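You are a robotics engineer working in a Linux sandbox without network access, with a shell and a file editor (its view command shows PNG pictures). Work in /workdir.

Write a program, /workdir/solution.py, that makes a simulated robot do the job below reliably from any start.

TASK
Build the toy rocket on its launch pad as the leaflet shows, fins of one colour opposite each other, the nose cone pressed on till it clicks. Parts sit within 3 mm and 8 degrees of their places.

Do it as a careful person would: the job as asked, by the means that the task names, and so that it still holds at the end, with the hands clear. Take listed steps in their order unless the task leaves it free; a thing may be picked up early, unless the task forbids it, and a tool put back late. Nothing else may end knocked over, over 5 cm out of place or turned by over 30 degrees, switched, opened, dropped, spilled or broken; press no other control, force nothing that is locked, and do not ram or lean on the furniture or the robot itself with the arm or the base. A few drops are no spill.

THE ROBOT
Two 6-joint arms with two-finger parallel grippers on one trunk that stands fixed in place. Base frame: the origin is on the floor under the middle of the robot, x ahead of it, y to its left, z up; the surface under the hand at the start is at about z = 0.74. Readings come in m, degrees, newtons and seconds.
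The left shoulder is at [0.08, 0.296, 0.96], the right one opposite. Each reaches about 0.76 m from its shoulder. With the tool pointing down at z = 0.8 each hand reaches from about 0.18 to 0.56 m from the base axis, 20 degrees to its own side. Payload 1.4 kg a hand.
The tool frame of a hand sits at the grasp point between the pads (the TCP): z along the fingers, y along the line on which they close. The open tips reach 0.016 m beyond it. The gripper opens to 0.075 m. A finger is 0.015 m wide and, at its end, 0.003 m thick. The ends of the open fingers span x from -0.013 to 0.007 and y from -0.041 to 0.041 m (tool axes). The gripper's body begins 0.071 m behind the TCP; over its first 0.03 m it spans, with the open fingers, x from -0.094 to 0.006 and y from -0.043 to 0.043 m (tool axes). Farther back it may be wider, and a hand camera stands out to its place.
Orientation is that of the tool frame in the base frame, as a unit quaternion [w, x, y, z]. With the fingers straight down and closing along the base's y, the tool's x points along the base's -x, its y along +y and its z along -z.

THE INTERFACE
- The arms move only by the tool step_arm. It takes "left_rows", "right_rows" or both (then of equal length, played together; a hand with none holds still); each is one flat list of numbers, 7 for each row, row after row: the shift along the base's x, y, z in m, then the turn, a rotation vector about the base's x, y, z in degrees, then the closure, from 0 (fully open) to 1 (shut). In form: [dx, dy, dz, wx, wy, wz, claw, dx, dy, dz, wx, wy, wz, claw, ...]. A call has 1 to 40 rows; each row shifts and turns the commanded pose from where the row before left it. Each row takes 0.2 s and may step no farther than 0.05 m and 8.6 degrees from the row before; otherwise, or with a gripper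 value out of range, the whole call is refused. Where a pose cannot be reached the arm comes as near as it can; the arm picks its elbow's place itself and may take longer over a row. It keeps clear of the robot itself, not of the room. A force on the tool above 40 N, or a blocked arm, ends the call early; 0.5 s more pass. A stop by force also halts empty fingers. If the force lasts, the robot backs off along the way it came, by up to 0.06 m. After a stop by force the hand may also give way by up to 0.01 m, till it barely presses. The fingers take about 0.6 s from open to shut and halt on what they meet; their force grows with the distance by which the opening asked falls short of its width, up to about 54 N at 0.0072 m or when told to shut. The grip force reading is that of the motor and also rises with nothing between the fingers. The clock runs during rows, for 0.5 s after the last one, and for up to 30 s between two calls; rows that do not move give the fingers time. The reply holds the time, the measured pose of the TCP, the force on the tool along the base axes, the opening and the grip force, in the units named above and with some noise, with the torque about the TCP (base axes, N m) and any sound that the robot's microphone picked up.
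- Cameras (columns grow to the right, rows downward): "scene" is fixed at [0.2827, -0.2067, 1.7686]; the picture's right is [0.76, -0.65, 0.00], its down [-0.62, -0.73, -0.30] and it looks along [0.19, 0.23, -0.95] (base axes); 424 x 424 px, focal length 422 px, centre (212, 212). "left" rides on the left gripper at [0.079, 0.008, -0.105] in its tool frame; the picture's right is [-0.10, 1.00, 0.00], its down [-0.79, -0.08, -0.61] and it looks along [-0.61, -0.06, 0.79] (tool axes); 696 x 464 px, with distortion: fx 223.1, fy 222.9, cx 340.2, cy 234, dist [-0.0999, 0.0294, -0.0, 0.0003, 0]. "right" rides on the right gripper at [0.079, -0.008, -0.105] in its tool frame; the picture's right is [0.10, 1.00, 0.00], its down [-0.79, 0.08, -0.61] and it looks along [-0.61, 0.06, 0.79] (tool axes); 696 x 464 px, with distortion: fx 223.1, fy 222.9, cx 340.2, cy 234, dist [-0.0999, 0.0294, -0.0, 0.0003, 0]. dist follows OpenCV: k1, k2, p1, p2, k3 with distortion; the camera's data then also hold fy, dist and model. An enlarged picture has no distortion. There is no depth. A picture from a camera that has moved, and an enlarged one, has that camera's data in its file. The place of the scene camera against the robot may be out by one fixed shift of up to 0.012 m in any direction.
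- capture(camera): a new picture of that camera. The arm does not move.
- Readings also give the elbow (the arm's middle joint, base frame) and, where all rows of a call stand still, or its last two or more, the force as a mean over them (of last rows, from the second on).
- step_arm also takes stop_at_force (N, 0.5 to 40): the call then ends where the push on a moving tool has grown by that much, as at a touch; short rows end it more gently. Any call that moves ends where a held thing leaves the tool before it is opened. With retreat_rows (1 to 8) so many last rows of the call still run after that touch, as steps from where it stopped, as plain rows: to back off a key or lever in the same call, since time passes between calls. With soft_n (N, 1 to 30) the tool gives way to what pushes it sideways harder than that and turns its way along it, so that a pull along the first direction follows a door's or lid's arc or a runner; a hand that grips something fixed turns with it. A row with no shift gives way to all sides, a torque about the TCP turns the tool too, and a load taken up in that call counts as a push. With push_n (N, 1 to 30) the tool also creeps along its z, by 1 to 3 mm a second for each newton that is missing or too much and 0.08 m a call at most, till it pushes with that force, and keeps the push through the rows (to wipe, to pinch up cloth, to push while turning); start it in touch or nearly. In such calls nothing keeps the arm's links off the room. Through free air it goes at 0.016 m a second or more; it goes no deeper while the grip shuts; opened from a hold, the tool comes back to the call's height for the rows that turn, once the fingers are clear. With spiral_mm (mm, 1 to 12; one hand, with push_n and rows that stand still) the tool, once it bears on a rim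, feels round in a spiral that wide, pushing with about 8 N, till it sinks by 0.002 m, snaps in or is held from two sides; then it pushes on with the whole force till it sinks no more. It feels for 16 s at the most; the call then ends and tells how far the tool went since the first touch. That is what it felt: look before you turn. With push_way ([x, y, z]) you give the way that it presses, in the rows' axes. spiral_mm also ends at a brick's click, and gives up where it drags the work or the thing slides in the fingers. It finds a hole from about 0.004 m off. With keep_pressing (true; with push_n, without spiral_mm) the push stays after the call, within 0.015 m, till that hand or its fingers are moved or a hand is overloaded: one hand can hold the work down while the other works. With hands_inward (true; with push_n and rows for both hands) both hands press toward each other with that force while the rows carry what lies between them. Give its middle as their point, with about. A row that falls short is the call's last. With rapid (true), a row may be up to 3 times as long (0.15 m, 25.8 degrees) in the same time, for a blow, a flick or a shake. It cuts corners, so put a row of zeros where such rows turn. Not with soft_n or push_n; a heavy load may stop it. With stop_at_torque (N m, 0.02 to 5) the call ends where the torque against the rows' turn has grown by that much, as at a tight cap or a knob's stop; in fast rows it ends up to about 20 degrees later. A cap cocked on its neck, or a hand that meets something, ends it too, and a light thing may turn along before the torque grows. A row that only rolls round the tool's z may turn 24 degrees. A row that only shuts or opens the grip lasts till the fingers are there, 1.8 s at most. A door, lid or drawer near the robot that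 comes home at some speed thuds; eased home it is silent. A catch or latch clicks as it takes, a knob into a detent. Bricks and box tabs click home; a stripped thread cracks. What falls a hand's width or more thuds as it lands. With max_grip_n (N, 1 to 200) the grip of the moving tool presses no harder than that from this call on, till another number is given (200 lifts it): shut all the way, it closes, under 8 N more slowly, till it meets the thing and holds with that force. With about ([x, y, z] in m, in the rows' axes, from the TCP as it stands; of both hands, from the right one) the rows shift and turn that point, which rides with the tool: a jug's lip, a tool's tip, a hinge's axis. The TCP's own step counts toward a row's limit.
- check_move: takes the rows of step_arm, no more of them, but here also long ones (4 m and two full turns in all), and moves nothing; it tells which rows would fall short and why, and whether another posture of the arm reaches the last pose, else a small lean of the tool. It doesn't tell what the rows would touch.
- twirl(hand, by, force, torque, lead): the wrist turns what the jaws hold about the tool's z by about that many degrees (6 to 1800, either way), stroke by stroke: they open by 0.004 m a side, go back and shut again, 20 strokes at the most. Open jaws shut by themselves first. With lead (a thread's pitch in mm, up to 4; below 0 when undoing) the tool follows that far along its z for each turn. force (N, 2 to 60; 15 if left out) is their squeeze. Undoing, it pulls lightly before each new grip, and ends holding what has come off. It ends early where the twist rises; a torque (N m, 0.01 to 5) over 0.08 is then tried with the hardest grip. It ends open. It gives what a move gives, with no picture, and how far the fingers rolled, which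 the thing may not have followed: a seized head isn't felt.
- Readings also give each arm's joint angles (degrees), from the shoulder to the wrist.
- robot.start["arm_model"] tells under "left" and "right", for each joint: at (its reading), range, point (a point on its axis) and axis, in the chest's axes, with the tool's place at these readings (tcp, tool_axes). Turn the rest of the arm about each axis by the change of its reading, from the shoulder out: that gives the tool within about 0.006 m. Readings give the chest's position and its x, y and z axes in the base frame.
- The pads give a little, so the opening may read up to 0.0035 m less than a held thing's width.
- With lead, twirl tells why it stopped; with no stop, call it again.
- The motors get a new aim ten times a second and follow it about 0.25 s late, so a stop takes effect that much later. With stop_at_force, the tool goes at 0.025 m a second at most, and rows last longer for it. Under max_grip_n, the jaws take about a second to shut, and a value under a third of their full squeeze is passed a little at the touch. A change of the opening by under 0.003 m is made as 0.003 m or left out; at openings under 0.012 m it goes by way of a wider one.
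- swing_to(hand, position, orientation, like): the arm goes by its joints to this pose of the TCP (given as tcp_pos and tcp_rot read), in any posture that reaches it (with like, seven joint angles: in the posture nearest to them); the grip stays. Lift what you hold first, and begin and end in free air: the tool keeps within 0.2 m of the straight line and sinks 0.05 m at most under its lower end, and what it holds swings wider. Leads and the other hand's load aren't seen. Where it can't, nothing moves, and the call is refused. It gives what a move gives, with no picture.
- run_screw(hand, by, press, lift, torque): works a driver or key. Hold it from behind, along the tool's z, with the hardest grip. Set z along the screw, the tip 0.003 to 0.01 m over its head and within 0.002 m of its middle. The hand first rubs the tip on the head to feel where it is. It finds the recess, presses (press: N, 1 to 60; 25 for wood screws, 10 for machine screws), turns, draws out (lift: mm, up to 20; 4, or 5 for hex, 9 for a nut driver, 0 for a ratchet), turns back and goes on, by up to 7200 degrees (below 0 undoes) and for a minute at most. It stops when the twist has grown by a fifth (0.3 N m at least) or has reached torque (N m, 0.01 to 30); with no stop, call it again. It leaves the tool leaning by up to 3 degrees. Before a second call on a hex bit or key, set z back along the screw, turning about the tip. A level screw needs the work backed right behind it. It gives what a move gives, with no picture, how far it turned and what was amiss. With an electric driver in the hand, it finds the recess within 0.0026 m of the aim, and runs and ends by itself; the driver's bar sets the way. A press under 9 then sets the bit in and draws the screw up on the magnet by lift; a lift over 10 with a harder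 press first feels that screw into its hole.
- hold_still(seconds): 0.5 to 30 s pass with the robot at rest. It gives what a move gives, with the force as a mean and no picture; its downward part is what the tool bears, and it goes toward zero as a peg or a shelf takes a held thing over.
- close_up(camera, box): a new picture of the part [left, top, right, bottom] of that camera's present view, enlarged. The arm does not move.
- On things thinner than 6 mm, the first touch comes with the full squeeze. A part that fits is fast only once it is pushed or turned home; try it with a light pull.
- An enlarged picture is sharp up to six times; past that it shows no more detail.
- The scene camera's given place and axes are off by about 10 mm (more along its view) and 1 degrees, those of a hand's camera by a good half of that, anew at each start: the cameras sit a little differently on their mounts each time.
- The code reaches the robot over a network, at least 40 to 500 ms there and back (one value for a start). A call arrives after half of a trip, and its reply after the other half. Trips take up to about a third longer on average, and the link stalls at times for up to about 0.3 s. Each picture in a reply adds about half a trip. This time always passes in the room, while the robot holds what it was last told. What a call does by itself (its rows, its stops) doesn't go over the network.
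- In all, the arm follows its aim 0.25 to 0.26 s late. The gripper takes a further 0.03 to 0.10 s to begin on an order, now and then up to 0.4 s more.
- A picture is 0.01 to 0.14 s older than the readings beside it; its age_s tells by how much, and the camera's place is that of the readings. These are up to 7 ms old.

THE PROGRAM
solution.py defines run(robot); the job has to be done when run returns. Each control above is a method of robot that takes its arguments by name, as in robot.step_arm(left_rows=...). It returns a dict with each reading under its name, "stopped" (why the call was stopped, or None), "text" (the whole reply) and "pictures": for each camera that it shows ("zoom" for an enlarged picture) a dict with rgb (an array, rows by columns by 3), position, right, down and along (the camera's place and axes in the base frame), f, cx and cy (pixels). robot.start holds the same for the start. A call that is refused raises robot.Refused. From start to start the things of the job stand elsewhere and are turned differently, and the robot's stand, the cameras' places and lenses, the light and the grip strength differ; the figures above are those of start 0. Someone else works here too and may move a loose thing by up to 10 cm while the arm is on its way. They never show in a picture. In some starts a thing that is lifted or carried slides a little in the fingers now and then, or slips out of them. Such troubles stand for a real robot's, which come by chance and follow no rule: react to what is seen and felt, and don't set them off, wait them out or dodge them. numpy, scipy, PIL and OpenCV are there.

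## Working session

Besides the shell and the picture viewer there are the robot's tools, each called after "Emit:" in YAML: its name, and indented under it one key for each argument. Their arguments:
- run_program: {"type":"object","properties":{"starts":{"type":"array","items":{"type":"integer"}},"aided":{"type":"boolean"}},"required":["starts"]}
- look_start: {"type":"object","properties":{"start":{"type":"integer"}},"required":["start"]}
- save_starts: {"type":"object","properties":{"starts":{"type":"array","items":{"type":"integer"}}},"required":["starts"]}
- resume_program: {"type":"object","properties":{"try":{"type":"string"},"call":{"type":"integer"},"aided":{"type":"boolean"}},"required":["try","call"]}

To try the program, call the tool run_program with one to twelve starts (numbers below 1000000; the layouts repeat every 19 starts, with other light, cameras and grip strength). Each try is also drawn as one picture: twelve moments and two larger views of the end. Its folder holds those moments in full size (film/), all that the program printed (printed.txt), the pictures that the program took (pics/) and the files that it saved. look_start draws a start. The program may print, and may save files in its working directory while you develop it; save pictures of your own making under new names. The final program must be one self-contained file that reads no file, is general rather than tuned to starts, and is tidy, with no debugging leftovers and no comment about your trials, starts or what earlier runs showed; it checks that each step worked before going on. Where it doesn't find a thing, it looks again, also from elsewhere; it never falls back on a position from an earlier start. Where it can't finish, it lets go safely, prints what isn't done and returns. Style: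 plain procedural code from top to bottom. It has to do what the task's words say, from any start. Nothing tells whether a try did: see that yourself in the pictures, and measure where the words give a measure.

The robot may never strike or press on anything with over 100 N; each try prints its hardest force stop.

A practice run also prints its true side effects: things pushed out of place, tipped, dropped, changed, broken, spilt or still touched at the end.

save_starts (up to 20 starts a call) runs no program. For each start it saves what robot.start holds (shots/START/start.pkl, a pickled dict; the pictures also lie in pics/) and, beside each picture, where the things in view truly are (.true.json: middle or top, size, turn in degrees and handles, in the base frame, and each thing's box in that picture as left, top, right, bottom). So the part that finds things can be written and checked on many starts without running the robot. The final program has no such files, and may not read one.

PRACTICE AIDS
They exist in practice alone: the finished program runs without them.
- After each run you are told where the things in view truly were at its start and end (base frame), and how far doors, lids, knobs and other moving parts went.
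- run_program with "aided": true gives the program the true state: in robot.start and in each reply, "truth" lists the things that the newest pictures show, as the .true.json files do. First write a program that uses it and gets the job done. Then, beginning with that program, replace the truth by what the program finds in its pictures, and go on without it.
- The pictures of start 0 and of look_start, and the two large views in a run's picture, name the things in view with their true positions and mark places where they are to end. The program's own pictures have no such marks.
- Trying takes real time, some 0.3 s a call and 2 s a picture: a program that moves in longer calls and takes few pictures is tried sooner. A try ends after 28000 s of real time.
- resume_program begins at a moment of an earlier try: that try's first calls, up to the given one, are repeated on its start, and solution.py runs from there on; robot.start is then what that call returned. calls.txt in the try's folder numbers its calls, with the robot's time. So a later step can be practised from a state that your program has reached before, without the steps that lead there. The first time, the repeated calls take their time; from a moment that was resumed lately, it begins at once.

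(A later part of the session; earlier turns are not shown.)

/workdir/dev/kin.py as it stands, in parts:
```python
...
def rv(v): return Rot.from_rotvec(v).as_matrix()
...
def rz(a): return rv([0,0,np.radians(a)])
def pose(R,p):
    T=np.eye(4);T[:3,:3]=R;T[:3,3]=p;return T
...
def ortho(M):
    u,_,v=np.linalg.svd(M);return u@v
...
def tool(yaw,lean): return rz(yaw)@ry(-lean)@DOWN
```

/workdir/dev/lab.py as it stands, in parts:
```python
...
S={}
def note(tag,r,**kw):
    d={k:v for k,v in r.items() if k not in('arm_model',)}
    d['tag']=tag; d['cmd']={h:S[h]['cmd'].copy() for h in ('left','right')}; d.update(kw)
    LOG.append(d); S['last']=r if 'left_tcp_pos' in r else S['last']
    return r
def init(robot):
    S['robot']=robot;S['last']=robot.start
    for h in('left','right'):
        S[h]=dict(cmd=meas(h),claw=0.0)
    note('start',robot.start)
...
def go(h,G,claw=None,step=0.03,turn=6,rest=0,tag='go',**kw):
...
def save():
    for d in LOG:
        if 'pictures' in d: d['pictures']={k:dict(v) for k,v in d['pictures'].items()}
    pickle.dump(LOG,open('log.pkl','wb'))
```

```bash
cd /workdir; cat >> dev/lab.py <<'E'
import cv2
def proj(pic,P):
    P=np.atleast_2d(P)-pic['position']
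    x=P@pic['right'];y=P@pic['down'];z=P@pic['along']
    x,y=x/z,y/z
    if 'dist' in pic:
        r2=x*x+y*y;k=1+pic['dist'][0]*r2+pic['dist'][1]*r2*r2;x,y=x*k,y*k
    return np.c_[pic['cx']+pic['f']*x,pic['cy']+pic.get('fy',pic['f'])*y]
def cap(h,tag='cap'):
    r=S['robot'].capture(camera=h);note(tag,r);return r['pictures'][h]
def zoom(h,uv,mag,tag='zoom'):
    w,hh=348/mag,232/mag
    u=np.clip(uv[0],w,696-w);v=np.clip(uv[1],hh,464-hh)
    r=S['robot'].close_up(camera=h,box=[int(u-w),int(v-hh),int(u+w),int(v+hh)]);note(tag,r,cam=h);return r['pictures']['zoom']
def blob(pic,uv,rad=60):
    im=pic['rgb'].astype(float);hsv=cv2.cvtColor(pic['rgb'],cv2.COLOR_RGB2HSV)
    m=(hsv[...,1]>150)&(hsv[...,2]>40)&((hsv[...,0]<30)|(hsv[...,0]>100))
    v,u=np.nonzero(m)
    for i in range(4):
        k=(u-uv[0])**2+(v-uv[1])**2<rad**2
        if k.sum()>20: uv=np.array([u[k].mean(),v[k].mean()])
    return uv
def shot(h,P,mag,tag,useblob=True):
    p=cap(h,tag+'_full');uv=proj(p,P)[0]
    if useblob: uv=blob(p,uv)
    return zoom(h,uv,mag,tag)
def view(h,P,yaw,lean,dist,up=22):
    R=tool(yaw,lean);a=np.radians(37.6-up)
    d=R@np.array([-np.sin(a),0,np.cos(a)])
    return pose(R,np.array(P)-d*dist-R@np.array([0.079,0,-0.105]))
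def hop(h,G,z=0.93):
    c=S[h]['cmd']
    if c[2,3]<z: go(h,pose(c[:3,:3],[c[0,3],c[1,3],z]))
    go(h,pose(G[:3,:3],[G[0,3],G[1,3],max(z,G[2,3])]))
    return go(h,G,rest=3)
E
cat > dev/e2.py <<'E'
def run(robot):
    init(robot);h='left'
    hub=[0.334,0.049,0.79];pad=[0.506,0.139,0.78];tube=[0.505,0.363,0.80];cone=[0.331,0.306,0.769]
    for i,(yaw,lean,dist,up) in enumerate([(-40,0,0.14,36),(-40,10,0.15,28),(-40,35,0.17,20),(10,25,0.17,22)]):
        hop(h,view(h,hub,yaw,lean,dist,up));shot(h,hub,4.5 if i else 5,f'hub{i}')
    for i,(yaw,lean,dist,up) in enumerate([(-20,10,0.2,25),(-20,40,0.2,20)]):
        hop(h,view(h,pad,yaw,lean,dist,up));shot(h,pad,3,f'pad{i}',False)
    for i,(yaw,lean,dist,up) in enumerate([(0,10,0.2,30),(0,35,0.2,20)]):
        hop(h,view(h,tube,yaw,lean,dist,up),0.97);shot(h,tube,3.5,f'tube{i}',False)
    for i,(yaw,lean,dist,up) in enumerate([(-30,0,0.16,30),(-95,15,0.16,20),(50,15,0.16,20)]):
        hop(h,view(h,cone,yaw,lean,dist,up));shot(h,cone,4.5,f'cone{i}')
    hop(h,pose(tool(0,0),[0.3,0.3,0.95]))
    for c in (0,0.5,1):
        go(h,S[h]['cmd'],claw=c,rest=4);cap(h,f'fing{c}');zoom(h,[345,215],2.5,f'fingz{c}')
    h='right';fin=[0.428,-0.182,0.777]
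    for i,(yaw,lean,dist,up) in enumerate([(0,0,0.14,36),(0,15,0.15,22),(90,25,0.15,22),(60,20,0.15,22),(120,20,0.15,22)]):
        hop(h,view(h,fin,yaw,lean,dist,up));shot(h,fin,4.5,f'fin{i}',False)
    # the right hand seen from the left one
    hop(h,pose(tool(0,0),[0.36,-0.1,0.9]))
    hop('left',view('left',[0.37,-0.1,0.93],-90,45,0.3,20),0.95)
    shot('left',[0.37,-0.1,0.93],2,'hand0',False)
    go(h,pose(tool(90,0),[0.36,-0.1,0.9]),rest=3)
    shot('left',[0.37,-0.1,0.93],2,'hand1',False)
    save()
E
cat dev/kin.py dev/lab.py dev/e2.py > solution.py
cat > dev/mont.py <<'E'
import sys,pickle,glob,cv2,numpy as np,re
def load(run):
    return pickle.load(open(glob.glob(f'/workdir/runs/{run}*/log.pkl')[0],'rb'))
def sheet(ims,cols,out='/workdir/dev/a.png',scale=1):
    ims=[cv2.resize(i,None,fx=scale,fy=scale,interpolation=cv2.INTER_AREA if scale<1 else cv2.INTER_CUBIC) for i in ims]
    H=max(i.shape[0] for i in ims);W=max(i.shape[1] for i in ims);rows=-(-len(ims)//cols)
    sh=np.zeros((H*rows,W*cols,3),np.uint8)
    for k,i in enumerate(ims): sh[k//cols*H:k//cols*H+i.shape[0],k%cols*W:k%cols*W+i.shape[1]]=i
    cv2.imwrite(out,sh[...,::-1])
if __name__=='__main__':
    L=load(sys.argv[1]);ims=[]
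    for d in L:
        if re.fullmatch(sys.argv[2],d['tag']):
            for p in d['pictures'].values():
                im=p['rgb'].copy();cv2.putText(im,d['tag'],(5,20),0,0.6,(255,255,0),1);ims.append(im)
    sheet(ims,int(sys.argv[3]),'/workdir/dev/'+(sys.argv[5] if len(sys.argv)>5 else 'a')+'.png',float(sys.argv[4]))
E
```

```text
(no output)
```

Emit:
run_program:
  starts: [0]

```text
start 0: the program ran to its end; ended at 119 s after 100 calls; force stops 0; side effects: none; picture: runs/004_start0/film.png
truly, at the start (base frame, m): launch pad middle [0.506, 0.139, 0.791], turned -101.0 degrees; fin hub middle [0.334, 0.049, 0.782], turned 176.0 degrees; yellow rocket fin middle [0.432, -0.074, 0.775], turned 178.0 degrees; blue rocket fin middle [0.431, -0.11, 0.775], turned 178.0 degrees; yellow rocket fin middle [0.43, -0.146, 0.775], turned 178.0 degrees; blue rocket fin middle [0.428, -0.182, 0.775], turned 178.0 degrees; rocket body tube middle [0.505, 0.363, 0.796], turned -22.0 degrees; nose cone middle [0.331, 0.306, 0.769], turned -128.0 degrees; green project board middle [0.426, 0.062, 0.744], turned -92.0 degrees; fin holder middle [0.429, -0.128, 0.756], turned -92.0 degrees
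truly, at the end (base frame, m): launch pad middle [0.506, 0.139, 0.791], turned -101.0 degrees; fin hub middle [0.334, 0.049, 0.782], turned 176.0 degrees; yellow rocket fin middle [0.432, -0.074, 0.775], turned 178.0 degrees; blue rocket fin middle [0.431, -0.11, 0.775], turned 178.0 degrees; yellow rocket fin middle [0.43, -0.146, 0.775], turned 178.0 degrees; blue rocket fin middle [0.428, -0.182, 0.775], turned 178.0 degrees; nose cone middle [0.331, 0.306, 0.769], turned -128.0 degrees; fin holder middle [0.429, -0.128, 0.756], turned -92.0 degrees; green project board middle [0.426, 0.062, 0.744], turned -92.0 degrees; rocket leaflet middle [0.772, -0.054, 0.873], turned -73.0 degrees
```

```bash
cd /workdir; python3 dev/mont.py 004 'hub\d' 2 1.3 a;  python3 dev/mont.py 004 '(pad|tube|cone|hand)\d' 3 0.8 b; python3 dev/mont.py 004 'fin\d|fingz.*|fing1' 3 0.85 c
```

```text
(no output)
```

View /workdir/dev/a.png

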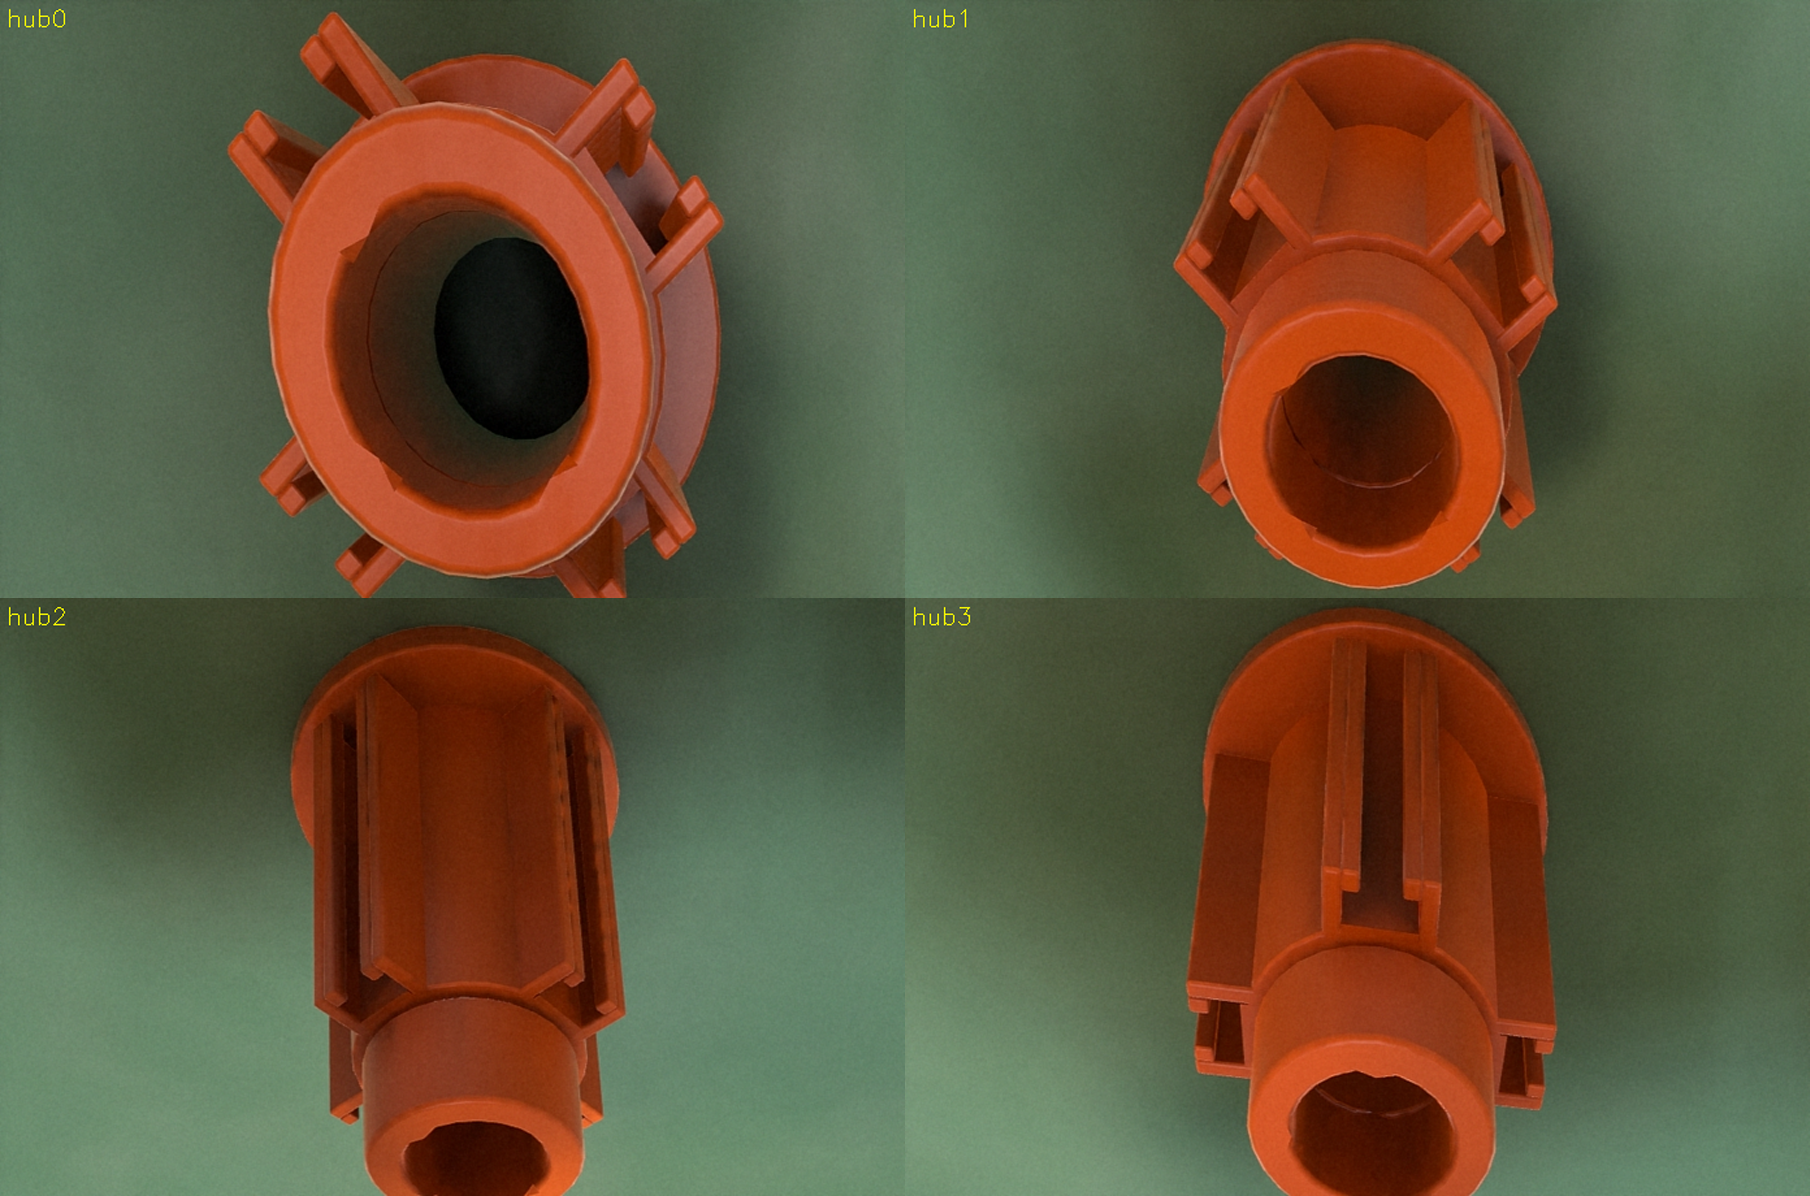

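View /workdir/dev/b.png

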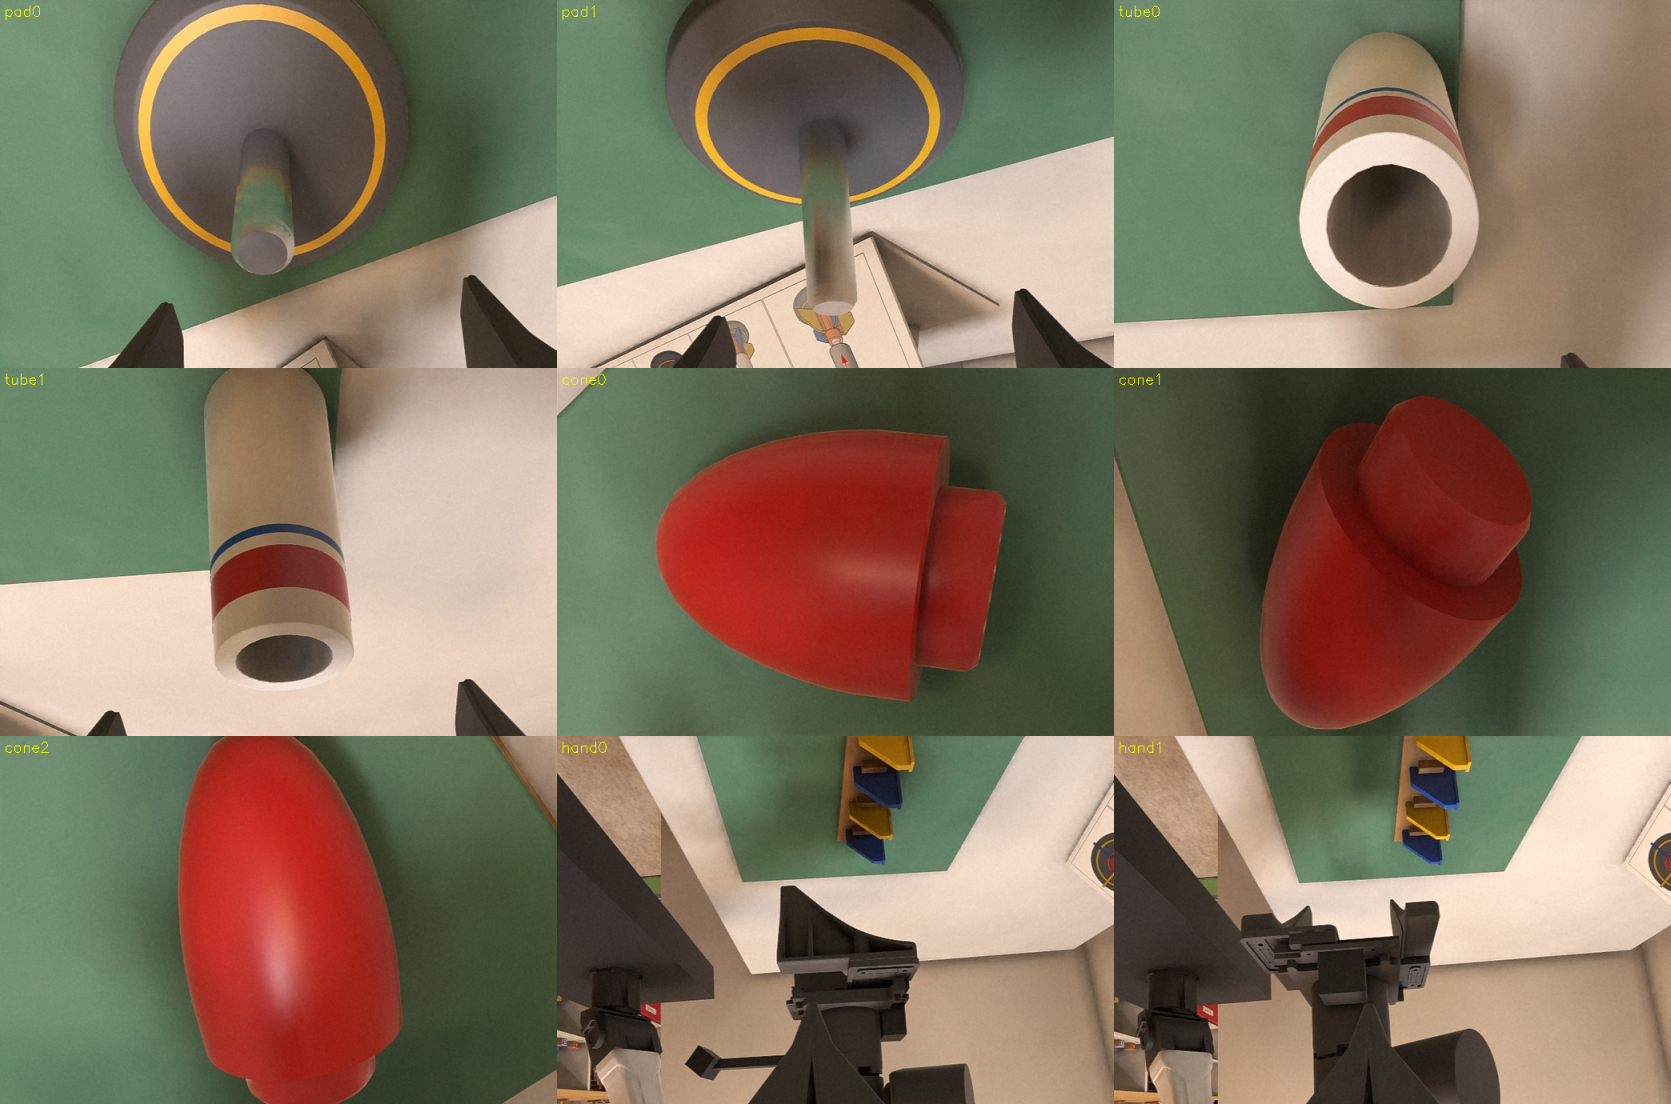

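View /workdir/dev/c.png

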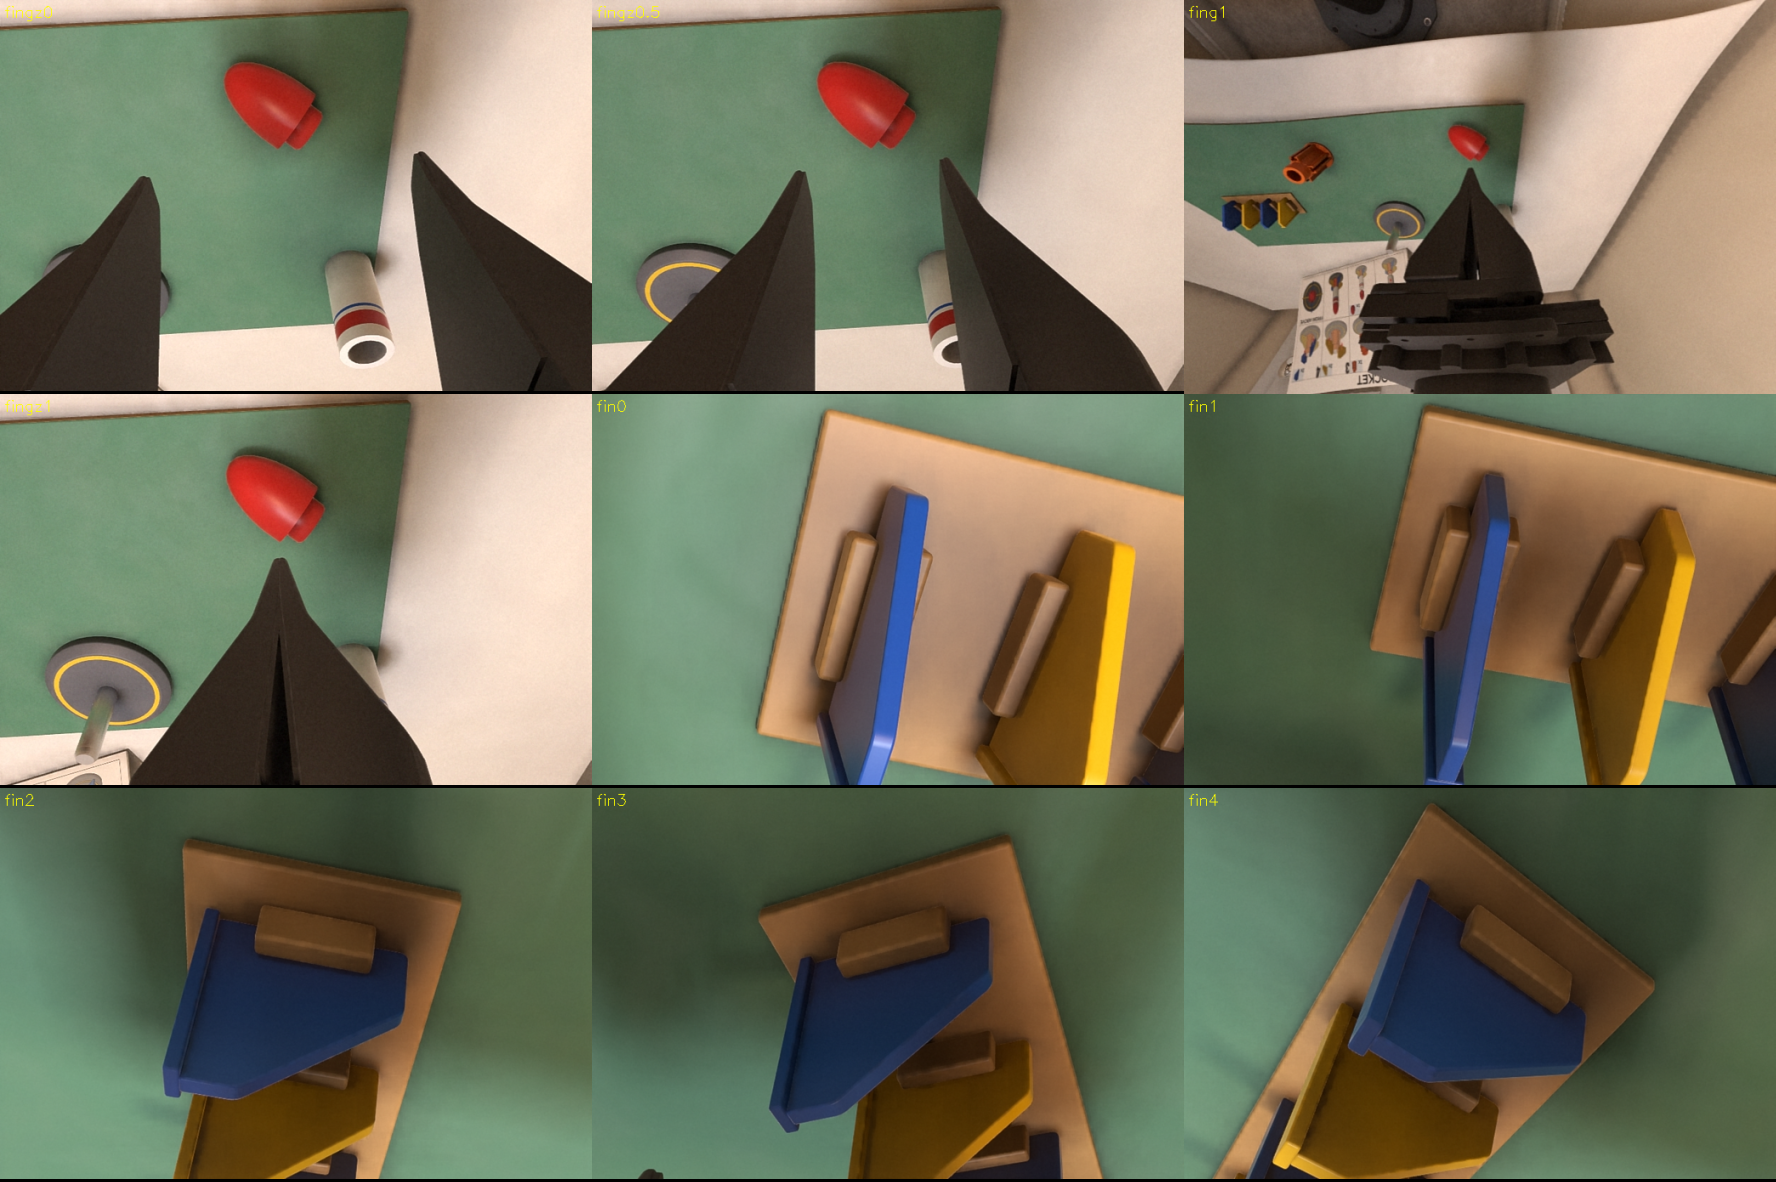

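```bash
cd /workdir; cat > dev/vis.py <<'E'
import cv2, numpy as np
from scipy.spatial import ConvexHull
from kin import *
MM=1e-3
def unit(v): 
    v=np.asarray(v,float); return v/np.linalg.norm(v,axis=-1,keepdims=True)
def apply(T,P): return np.asarray(P,float)@T[:3,:3].T+T[:3,3]
inv=np.linalg.inv
def new_model(): return dict(pts=np.zeros((0,3)),tan=np.zeros((0,3)),solids=[],hulls=[],lathes=[])
def add_solid(m,corners):
    corners=np.asarray(corners,float)*MM
    hull=ConvexHull(corners)
    m['solids'].append(np.unique(np.round(hull.equations,7),axis=0))
    m['hulls'].append(corners[hull.vertices])
def add_line(m,a,b,n=None):
    a,b=np.array(a,float),np.array(b,float)
    n=n or max(2,round(np.linalg.norm(b-a)/1.5))
    s=(np.arange(n)[:,None]+1)/(n+1)
    m['pts']=np.vstack([m['pts'],(a+s*(b-a))*MM]);m['tan']=np.vstack([m['tan'],np.tile(unit(b-a),(n,1))])
def add_loop(m,c):
    for a,b in zip(c,np.roll(c,-1,0)): add_line(m,a,b)
def add_circle(m,r,z,n=64):
    a=np.arange(n)*2*np.pi/n
    m['pts']=np.vstack([m['pts'],np.c_[r*np.cos(a),r*np.sin(a),np.full(n,z)]*MM]);m['tan']=np.vstack([m['tan'],np.c_[-np.sin(a),np.cos(a),0*a]])
def add_lathe(m,prof):
    a=np.arange(24)*np.pi/12
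    add_solid(m,np.vstack([np.c_[r*np.cos(a),r*np.sin(a),z+0*a] for r,z in prof]))
    for (r0,z0),(r1,z1) in zip(prof[:-1],prof[1:]):
        n=max(1,round(np.hypot(z1-z0,r1-r0)/1.5)) if 'fixed' not in m else m['fixed']
        for s in (np.arange(n)+.5)/n: m['lathes'].append([(r0+s*(r1-r0))*MM,(z0+s*(z1-z0))*MM,(r1-r0)/(z1-z0)])
def box(x,y,z): return np.array([[a,b,c] for a in x for b in y for c in z],float)
def outline(m,eye):
    P,T=[m['pts']],[m['tan']]
    if m['lathes']:
        r,z,k=np.array(m['lathes']).T
        c=(r+k*(eye[2]-z))/max(np.hypot(eye[0],eye[1]),1e-6)
        for sg in(-1,1):
            a=np.arctan2(eye[1],eye[0])+sg*np.arccos(np.clip(c,-1,1))
            p=np.c_[r*np.cos(a),r*np.sin(a),z];p[np.abs(c)>=1,:2]=0
            P.append(p);T.append(unit(np.c_[k*np.cos(a),k*np.sin(a),1+0*a]))
    return np.vstack(P),np.vstack(T)
def blocked(solids,eye,P,far=1.0,shrink=8e-5):
    hit=np.zeros(len(P),bool);D=P-eye
    for s in solids:
        num=-(s[:,:3]@eye+s[:,3]+shrink);den=D@s[:,:3].T
        t=num/np.where(np.abs(den)<1e-12,1e-12,den)
        hit|=np.maximum(np.where(den<0,t,0).max(1),0)<np.minimum(np.where(den>=0,t,far).min(1),far)
    return hit
def make_view(pic):
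    rgb=cv2.GaussianBlur(pic['rgb'].astype(np.float32),(0,0),0.8)
    return dict(rgb=pic['rgb'],img=rgb,T=pose(ortho(np.c_[pic['right'],pic['down'],pic['along']]),pic['position']),f=pic['f'],c=np.array([pic['cx'],pic['cy']])-0.5)
def project(v,P):
    Q=apply(inv(v['T']),P);return Q[...,:2]/Q[...,2:]*v['f']+v['c']
def edges(v,m,T):
    eye=apply(inv(T),v['T'][:3,3]);P,D=outline(m,eye)
    idx=np.nonzero(~blocked(m['solids'],eye,P)&(np.linalg.norm(np.cross(D,unit(P-eye)),axis=1)>0.2))[0]
    P,D=P[idx],D[idx]
    N=unit(np.cross(D,P-eye))
    a=blocked(m['solids'],eye,P+N*6e-4,9,0);b=blocked(m['solids'],eye,P-N*6e-4,9,0)
    N[a&~b]*=-1
    W=apply(T,P);uv=project(v,W);d=unit(project(v,apply(T,P+D*1e-4))-uv)
    n=np.c_[-d[:,1],d[:,0]];n*=np.sign(np.sum(n*(project(v,apply(T,P+N*1e-4))-uv),1))[:,None]
    h,w=v['rgb'].shape[:2];k=(uv[:,0]>3)&(uv[:,0]<w-4)&(uv[:,1]>3)&(uv[:,1]<h-4)
    return dict(idx=idx[k],W=W[k],uv=uv[k],n=n[k],rim=(a!=b)[k])
def profiles(img,uv,n,R):
    s=np.arange(-R-1,R+2);out=0
    for t in(-1.5,0,1.5):
        g=(uv[:,None]+n[:,None]*s[None,:,None]+t*n[:,None,::-1]*[-1,1]).astype(np.float32)
        out=out+cv2.remap(img,g[...,0],g[...,1],cv2.INTER_LINEAR,borderMode=cv2.BORDER_REPLICATE)/3
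    return out
def search(v,e,R):
    p=profiles(v['img'],e['uv'],e['n'],R+1)
    g=np.linalg.norm(p[:,2:]-p[:,:-2],axis=2)/(p[:,1:-1].mean(2)+25)
    mid=g[:,1:-1];peak=(mid>=g[:,2:])&(mid>g[:,:-2])&(mid>0.04)
    s=np.arange(-R,R+1)
    score=peak*np.sqrt(mid)*np.exp(-0.5*(s/(0.7*R))**2)
    j=score.argmax(1);i=np.arange(len(j))
    a,b,c=g[i,j],g[i,j+1],g[i,j+2]
    off=s[j]+np.clip(0.5*(a-c)/np.minimum(a-2*b+c,-1e-6),-.5,.5)
    return off,(score[i,j]>0)*np.minimum(1,b/0.25)
def draw(v,m,T,img=None,col=None):
    img=v['rgb'].copy() if img is None else img
    e=edges(v,m,T);s=img.shape[1]/v['rgb'].shape[1]
    for (x,y),r in zip(e['uv'],e['rim']): cv2.circle(img,(int(((x+.5)*s-.5)*16),int(((y+.5)*s-.5)*16)),16,col or ((255,255,255) if r else (0,255,255)),-1,cv2.LINE_AA,4)
    return img
E
cat > dev/geo.py <<'E'
from vis import *
import vis
from mont import *
from scipy.optimize import least_squares
def L_(m,a,b,n): add_line(m,a,b,n)
def hub(p):
    m=new_model();m['fixed']=8
    add_lathe(m,[(p['rf'],0),(p['rf'],p['zf'])]);add_lathe(m,[(p['rb'],p['zf']),(p['rb'],p['zs'])]);add_lathe(m,[(p['rs'],p['zs']),(p['rs'],66)])
    for r,z in((p['rf']-.15,0.15),(p['rf']-.15,p['zf']-.15),(p['rs']-.15,65.85),(p['ri'],65.9),(p['rb']-.1,p['zs']-.1)):add_circle(m,r,z)
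    for k in range(4):
        R=rz(90*k)
        for s in(-1,1):
            add_solid(m,box((13,p['ro']),(s*p['wi'],s*p['wo']),(p['zf'],p['zs']))@R.T)
            add_solid(m,box((p['rl'],p['ro']),(s*p['wg'],s*p['wo']),(p['zf'],p['zs']))@R.T)
            c=np.array([[15,s*p['wo']],[p['ro'],s*p['wo']],[p['ro'],s*p['wg']],[p['rl'],s*p['wg']],[p['rl'],s*p['wi']],[p['rk'],s*p['wi']],[p['rk'],0]])
            for a,b in zip(c[:-1],c[1:]):L_(m,R@[*a,p['zs']],R@[*b,p['zs']],4)
            for a in c[1:4]:L_(m,R@[*a,p['zf']],R@[*a,p['zs']],20)
        add_solid(m,box((12,p['rk']),(-p['wi'],p['wi']),(p['zf'],p['zs']))@R.T)
    return m
def fin(p):
    m=new_model()
    c=np.array([[0,0],[p['L'],0],[p['L'],p['h1']],[p['l1'],p['H']],[0,p['H']]]);t=p['t']
    add_solid(m,[[x,y,z] for x,z in c for y in(-t,t)]);add_solid(m,box((0,p['th']),(-p['w'],p['w']),(0,p['H'])))
    c[0,0]=c[-1,0]=p['th']
    for s in(-1,1):
        for a,b in zip(c[:-1],c[1:]):L_(m,[a[0],s*t,a[1]],[b[0],s*t,b[1]],14)
        for x in(0,p['th']):L_(m,[x,s*p['w'],0],[x,s*p['w'],p['H']],20)
        for z in(0,p['H']):L_(m,[0,s*p['w'],z],[p['th'],s*p['w'],z],3);L_(m,[p['th'],s*t,z],[p['th'],s*p['w'],z],2)
    for z in(0,p['H']):L_(m,[0,-p['w'],z],[0,p['w'],z],6)
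    for x,z in c[1:4]:L_(m,[x,-t,z],[x,t,z],3)
    return m
def pad(p):
    m=new_model();m['fixed']=8
    add_lathe(m,[(56,0),(56,p['z1']),(p['r2'],p['z2'])]);add_lathe(m,[(p['rp'],p['z2']),(p['rp'],p['z3']),(p['rt'],85)])
    for r,z in((56,0),(56,p['z1']),(p['r2'],p['z2']),(p['ra'],p['z2']+.1),(p['rb'],p['z2']+.1),(p['rt'],85),(p['rp'],p['z3']),(p['rp'],p['z2']+.05)):add_circle(m,r,z)
    return m
def tube(p):
    m=new_model();m['fixed']=40
    add_lathe(m,[(p['r'],0),(p['r'],95)])
    for r,z in((p['r'],0),(p['r'],95),(p['ri'],95),(p['r']+.1,p['a']),(p['r']+.1,p['b']),(p['r']+.1,p['c']),(p['r']+.1,p['d'])):add_circle(m,r,z)
    return m
ZC=[0,10,20,30,37,43,47,50]
def cone(p):
    m=new_model();m['fixed']=4
    add_lathe(m,[(p['rc'],0),(p['rs'],p['zc']),(p['rs'],p['zs'])])
    add_lathe(m,[(p['r%d'%i],p['zs']+z*(66-p['zs'])/52) for i,z in enumerate(ZC)]+[(1,66)])
    for r,z in((p['rc'],0),(p['rs'],p['zc']),(p['r0'],p['zs']),(p['rs'],p['zs']-.05)):add_circle(m,r,z)
    return m
def mask_of(v,m,T):
    M=np.zeros(v['rgb'].shape[:2],np.uint8)
    for h in m['hulls']: cv2.fillConvexPoly(M,cv2.convexHull(np.round(project(v,apply(T,h))).astype(np.int32)),1)
    return M
def moved(T,x,c): 
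    R=rv(x[3:]);return pose(R,c+x[:3]-R@c)@T
def fit1(v,m,T,Rs=(30,30,20,20,12,12,8,8,5,5,3,3),rimfirst=True):
    for R in Rs:
        e=edges(v,m,T);off,w=search(v,e,R)
        if R>=12: w=w*np.where(e['rim'],1,0.1)
        c=e['W'].mean(0);J=np.stack([np.sum((project(v,apply(moved(np.eye(4),np.eye(6)[k]*1e-5,c),e['W']))-e['uv'])*e['n'],1)/1e-5 for k in range(6)],1)
        x=np.zeros(6);lam=np.diag([1/.01]*3+[1/.05]*3)**2*R*R
        for i in range(5):
            ww=w/(1+((off-J@x)/(R/3))**2)
            x=np.linalg.solve(J.T@(J*ww[:,None])+lam,J.T@(ww*off))
        T=moved(T,x,c)
    return T
def bundle(make,p,free,vs,Ts,Rs=(8,6,5,4,3,3,2)):
    for R in Rs:
        m=make(p);ms=[make({**p,k:p[k]+.02}) for k in free];Js=[];bs=[];ws=[];cs=[]
        for i,(v,T) in enumerate(zip(vs,Ts)):
            e=edges(v,m,T);off,w=search(v,e,R);c=e['W'].mean(0);cs.append(c);eye=apply(inv(T),v['T'][:3,3])
            J=np.zeros((len(off),len(free)+6*len(vs)))
            for k,mm in enumerate(ms):J[:,k]=np.sum((project(v,apply(T,outline(mm,eye)[0][e['idx']]))-e['uv'])*e['n'],1)/.02
            for k in range(6):J[:,len(free)+6*i+k]=np.sum((project(v,apply(moved(np.eye(4),np.eye(6)[k]*1e-5,c),e['W']))-e['uv'])*e['n'],1)/1e-5
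            Js.append(J);bs.append(off);ws.append(w)
        J=np.vstack(Js);b=np.concatenate(bs);w=np.concatenate(ws);x=np.zeros(J.shape[1])
        lam=np.diag([1.]*len(free)+([100.]*3+[20.]*3)*len(vs))**2*4
        for i in range(6):
            ww=w/(1+((b-J@x)/(R/3))**2);x=np.linalg.solve(J.T@(J*ww[:,None])+lam,J.T@(ww*b))
        p={**p,**{k:p[k]+x[i] for i,k in enumerate(free)}}
        Ts=[moved(T,x[len(free)+6*i:][:6],cs[i]) for i,T in enumerate(Ts)]
    print({k:round(float(v),2) for k,v in p.items()},'med res',np.median(np.abs(b[w>0])).round(2))
    return p,Ts
def align(v,m,T,like):
    best=None
    for sc in(0.9,0.95,1,1.05,1.1):
        T2=T.copy();eye=v['T'][:3,3];T2[:3,3]=eye+(T[:3,3]-eye)*sc
        big=dict(v,rgb=np.zeros((1064,1296,3),np.uint8),c=v['c']+300)
        M=cv2.resize(mask_of(big,m,T2).astype(np.float32),None,fx=.25,fy=.25,interpolation=cv2.INTER_AREA)
        Lk=cv2.resize(like.astype(np.float32)-.5,None,fx=.25,fy=.25,interpolation=cv2.INTER_AREA)
        s=cv2.matchTemplate(M,Lk,cv2.TM_CCORR);_,mx,_,loc=cv2.minMaxLoc(s)
        if best is None or mx>best[0]:best=(mx,T2,300-4*np.array(loc))
    _,T2,d=best
    c=apply(T2,np.vstack(m['hulls']).mean(0));uv=project(v,c)+d
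    ray=v['T'][:3,:3]@np.r_[(uv-v['c'])/v['f'],1];a=unit(c-eye);R=rv(np.cross(a,unit(ray)))
    return pose(R,eye-R@eye)@T2
E
cat > dev/g1.py <<'E'
from geo import *
L={d['tag']:d for d in load('004')}
def views(n,ks): return [make_view(L[f'{n}{k}']['pictures']['zoom']) for k in ks]
def rep(vs,Ts,T0):
    for v,T in zip(vs,Ts):
        C=T0@inv(T);cam=C@v['T']
        print('  cam err mm',np.round((cam[:3,3]-v['T'][:3,3])*1000,1),'deg',np.round(np.degrees(Rot.from_matrix(C[:3,:3]).as_rotvec()),1))
out=[]
p=dict(rf=24,zf=3,rb=15.5,zs=50,rs=14,ri=9,ro=22.5,wi=4.8,wo=6.5,rl=20.5,wg=2.7,rk=15.8)
vs=views('hub',range(4));T0=pose(rz(176),[0.334,0.049,0.749]);m=hub(p)
Ts=[fit1(v,m,align(v,m,T0,v['img'][...,0]>1.3*v['img'][...,1])) for v in vs]
p,Ts=bundle(hub,p,list(p),vs,Ts);rep(vs,Ts,T0);out+=[draw(v,hub(p),T) for v,T in zip(vs,Ts)]
p=dict(L=44,H=45,h1=14,l1=15,t=2,th=2.5,w=4)
vs=views('fin',range(5));T0=pose(rz(178),[0.450,-0.1828,0.753]);m=fin(p)
Ts=[fit1(v,m,align(v,m,T0,v['img'][...,2]>1.3*v['img'][...,0]+5)) for v in vs]
p,Ts=bundle(fin,p,[k for k in p if k!='H'],vs,Ts);rep(vs,Ts,T0);out+=[draw(v,fin(p),T) for v,T in zip(vs,Ts)]
sheet(out,3,scale=0.9)
E
cd dev; python3 g1.py
```

```text
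{'rf': 24.31, 'zf': 3.66, 'rb': 15.56, 'zs': 50.18, 'rs': 14.75, 'ri': 9.0, 'ro': 22.13, 'wi': 4.35, 'wo': 6.43, 'rl': 19.94, 'wg': 2.37, 'rk': 16.18} med res 0.41
  cam err mm [11.9 -9.2 -7.8] deg [ 3.2 -1.9 -0.9]
  cam err mm [12.1 -8.9 -4.8] deg [ 3.2 -1.8 -0.5]
  cam err mm [11.6 -6.8  1.4] deg [ 2.9 -1.8  0.7]
  cam err mm [15.3  3.7 -4.5] deg [ 3.4 -1.5 -0.3]
{'L': 44.64, 'H': 45.0, 'h1': 16.13, 'l1': 13.93, 't': 2.12, 'th': 3.04, 'w': 4.1} med res 0.39
  cam err mm [-10.1  30.6  -1.8] deg [-13.9  12.7   4.4]
  cam err mm [-8.8 -0.8 33.2] deg [-1.5  7.6  0.4]
  cam err mm [ 3.7 -2.8 -1.8] deg [-1.2 -1.7  4.1]
  cam err mm [3.6 2.3 5.1] deg [-4.7  0.6  3.1]
  cam err mm [2.8 2.6 2.1] deg [-2.8 -1.7  2.7]
```

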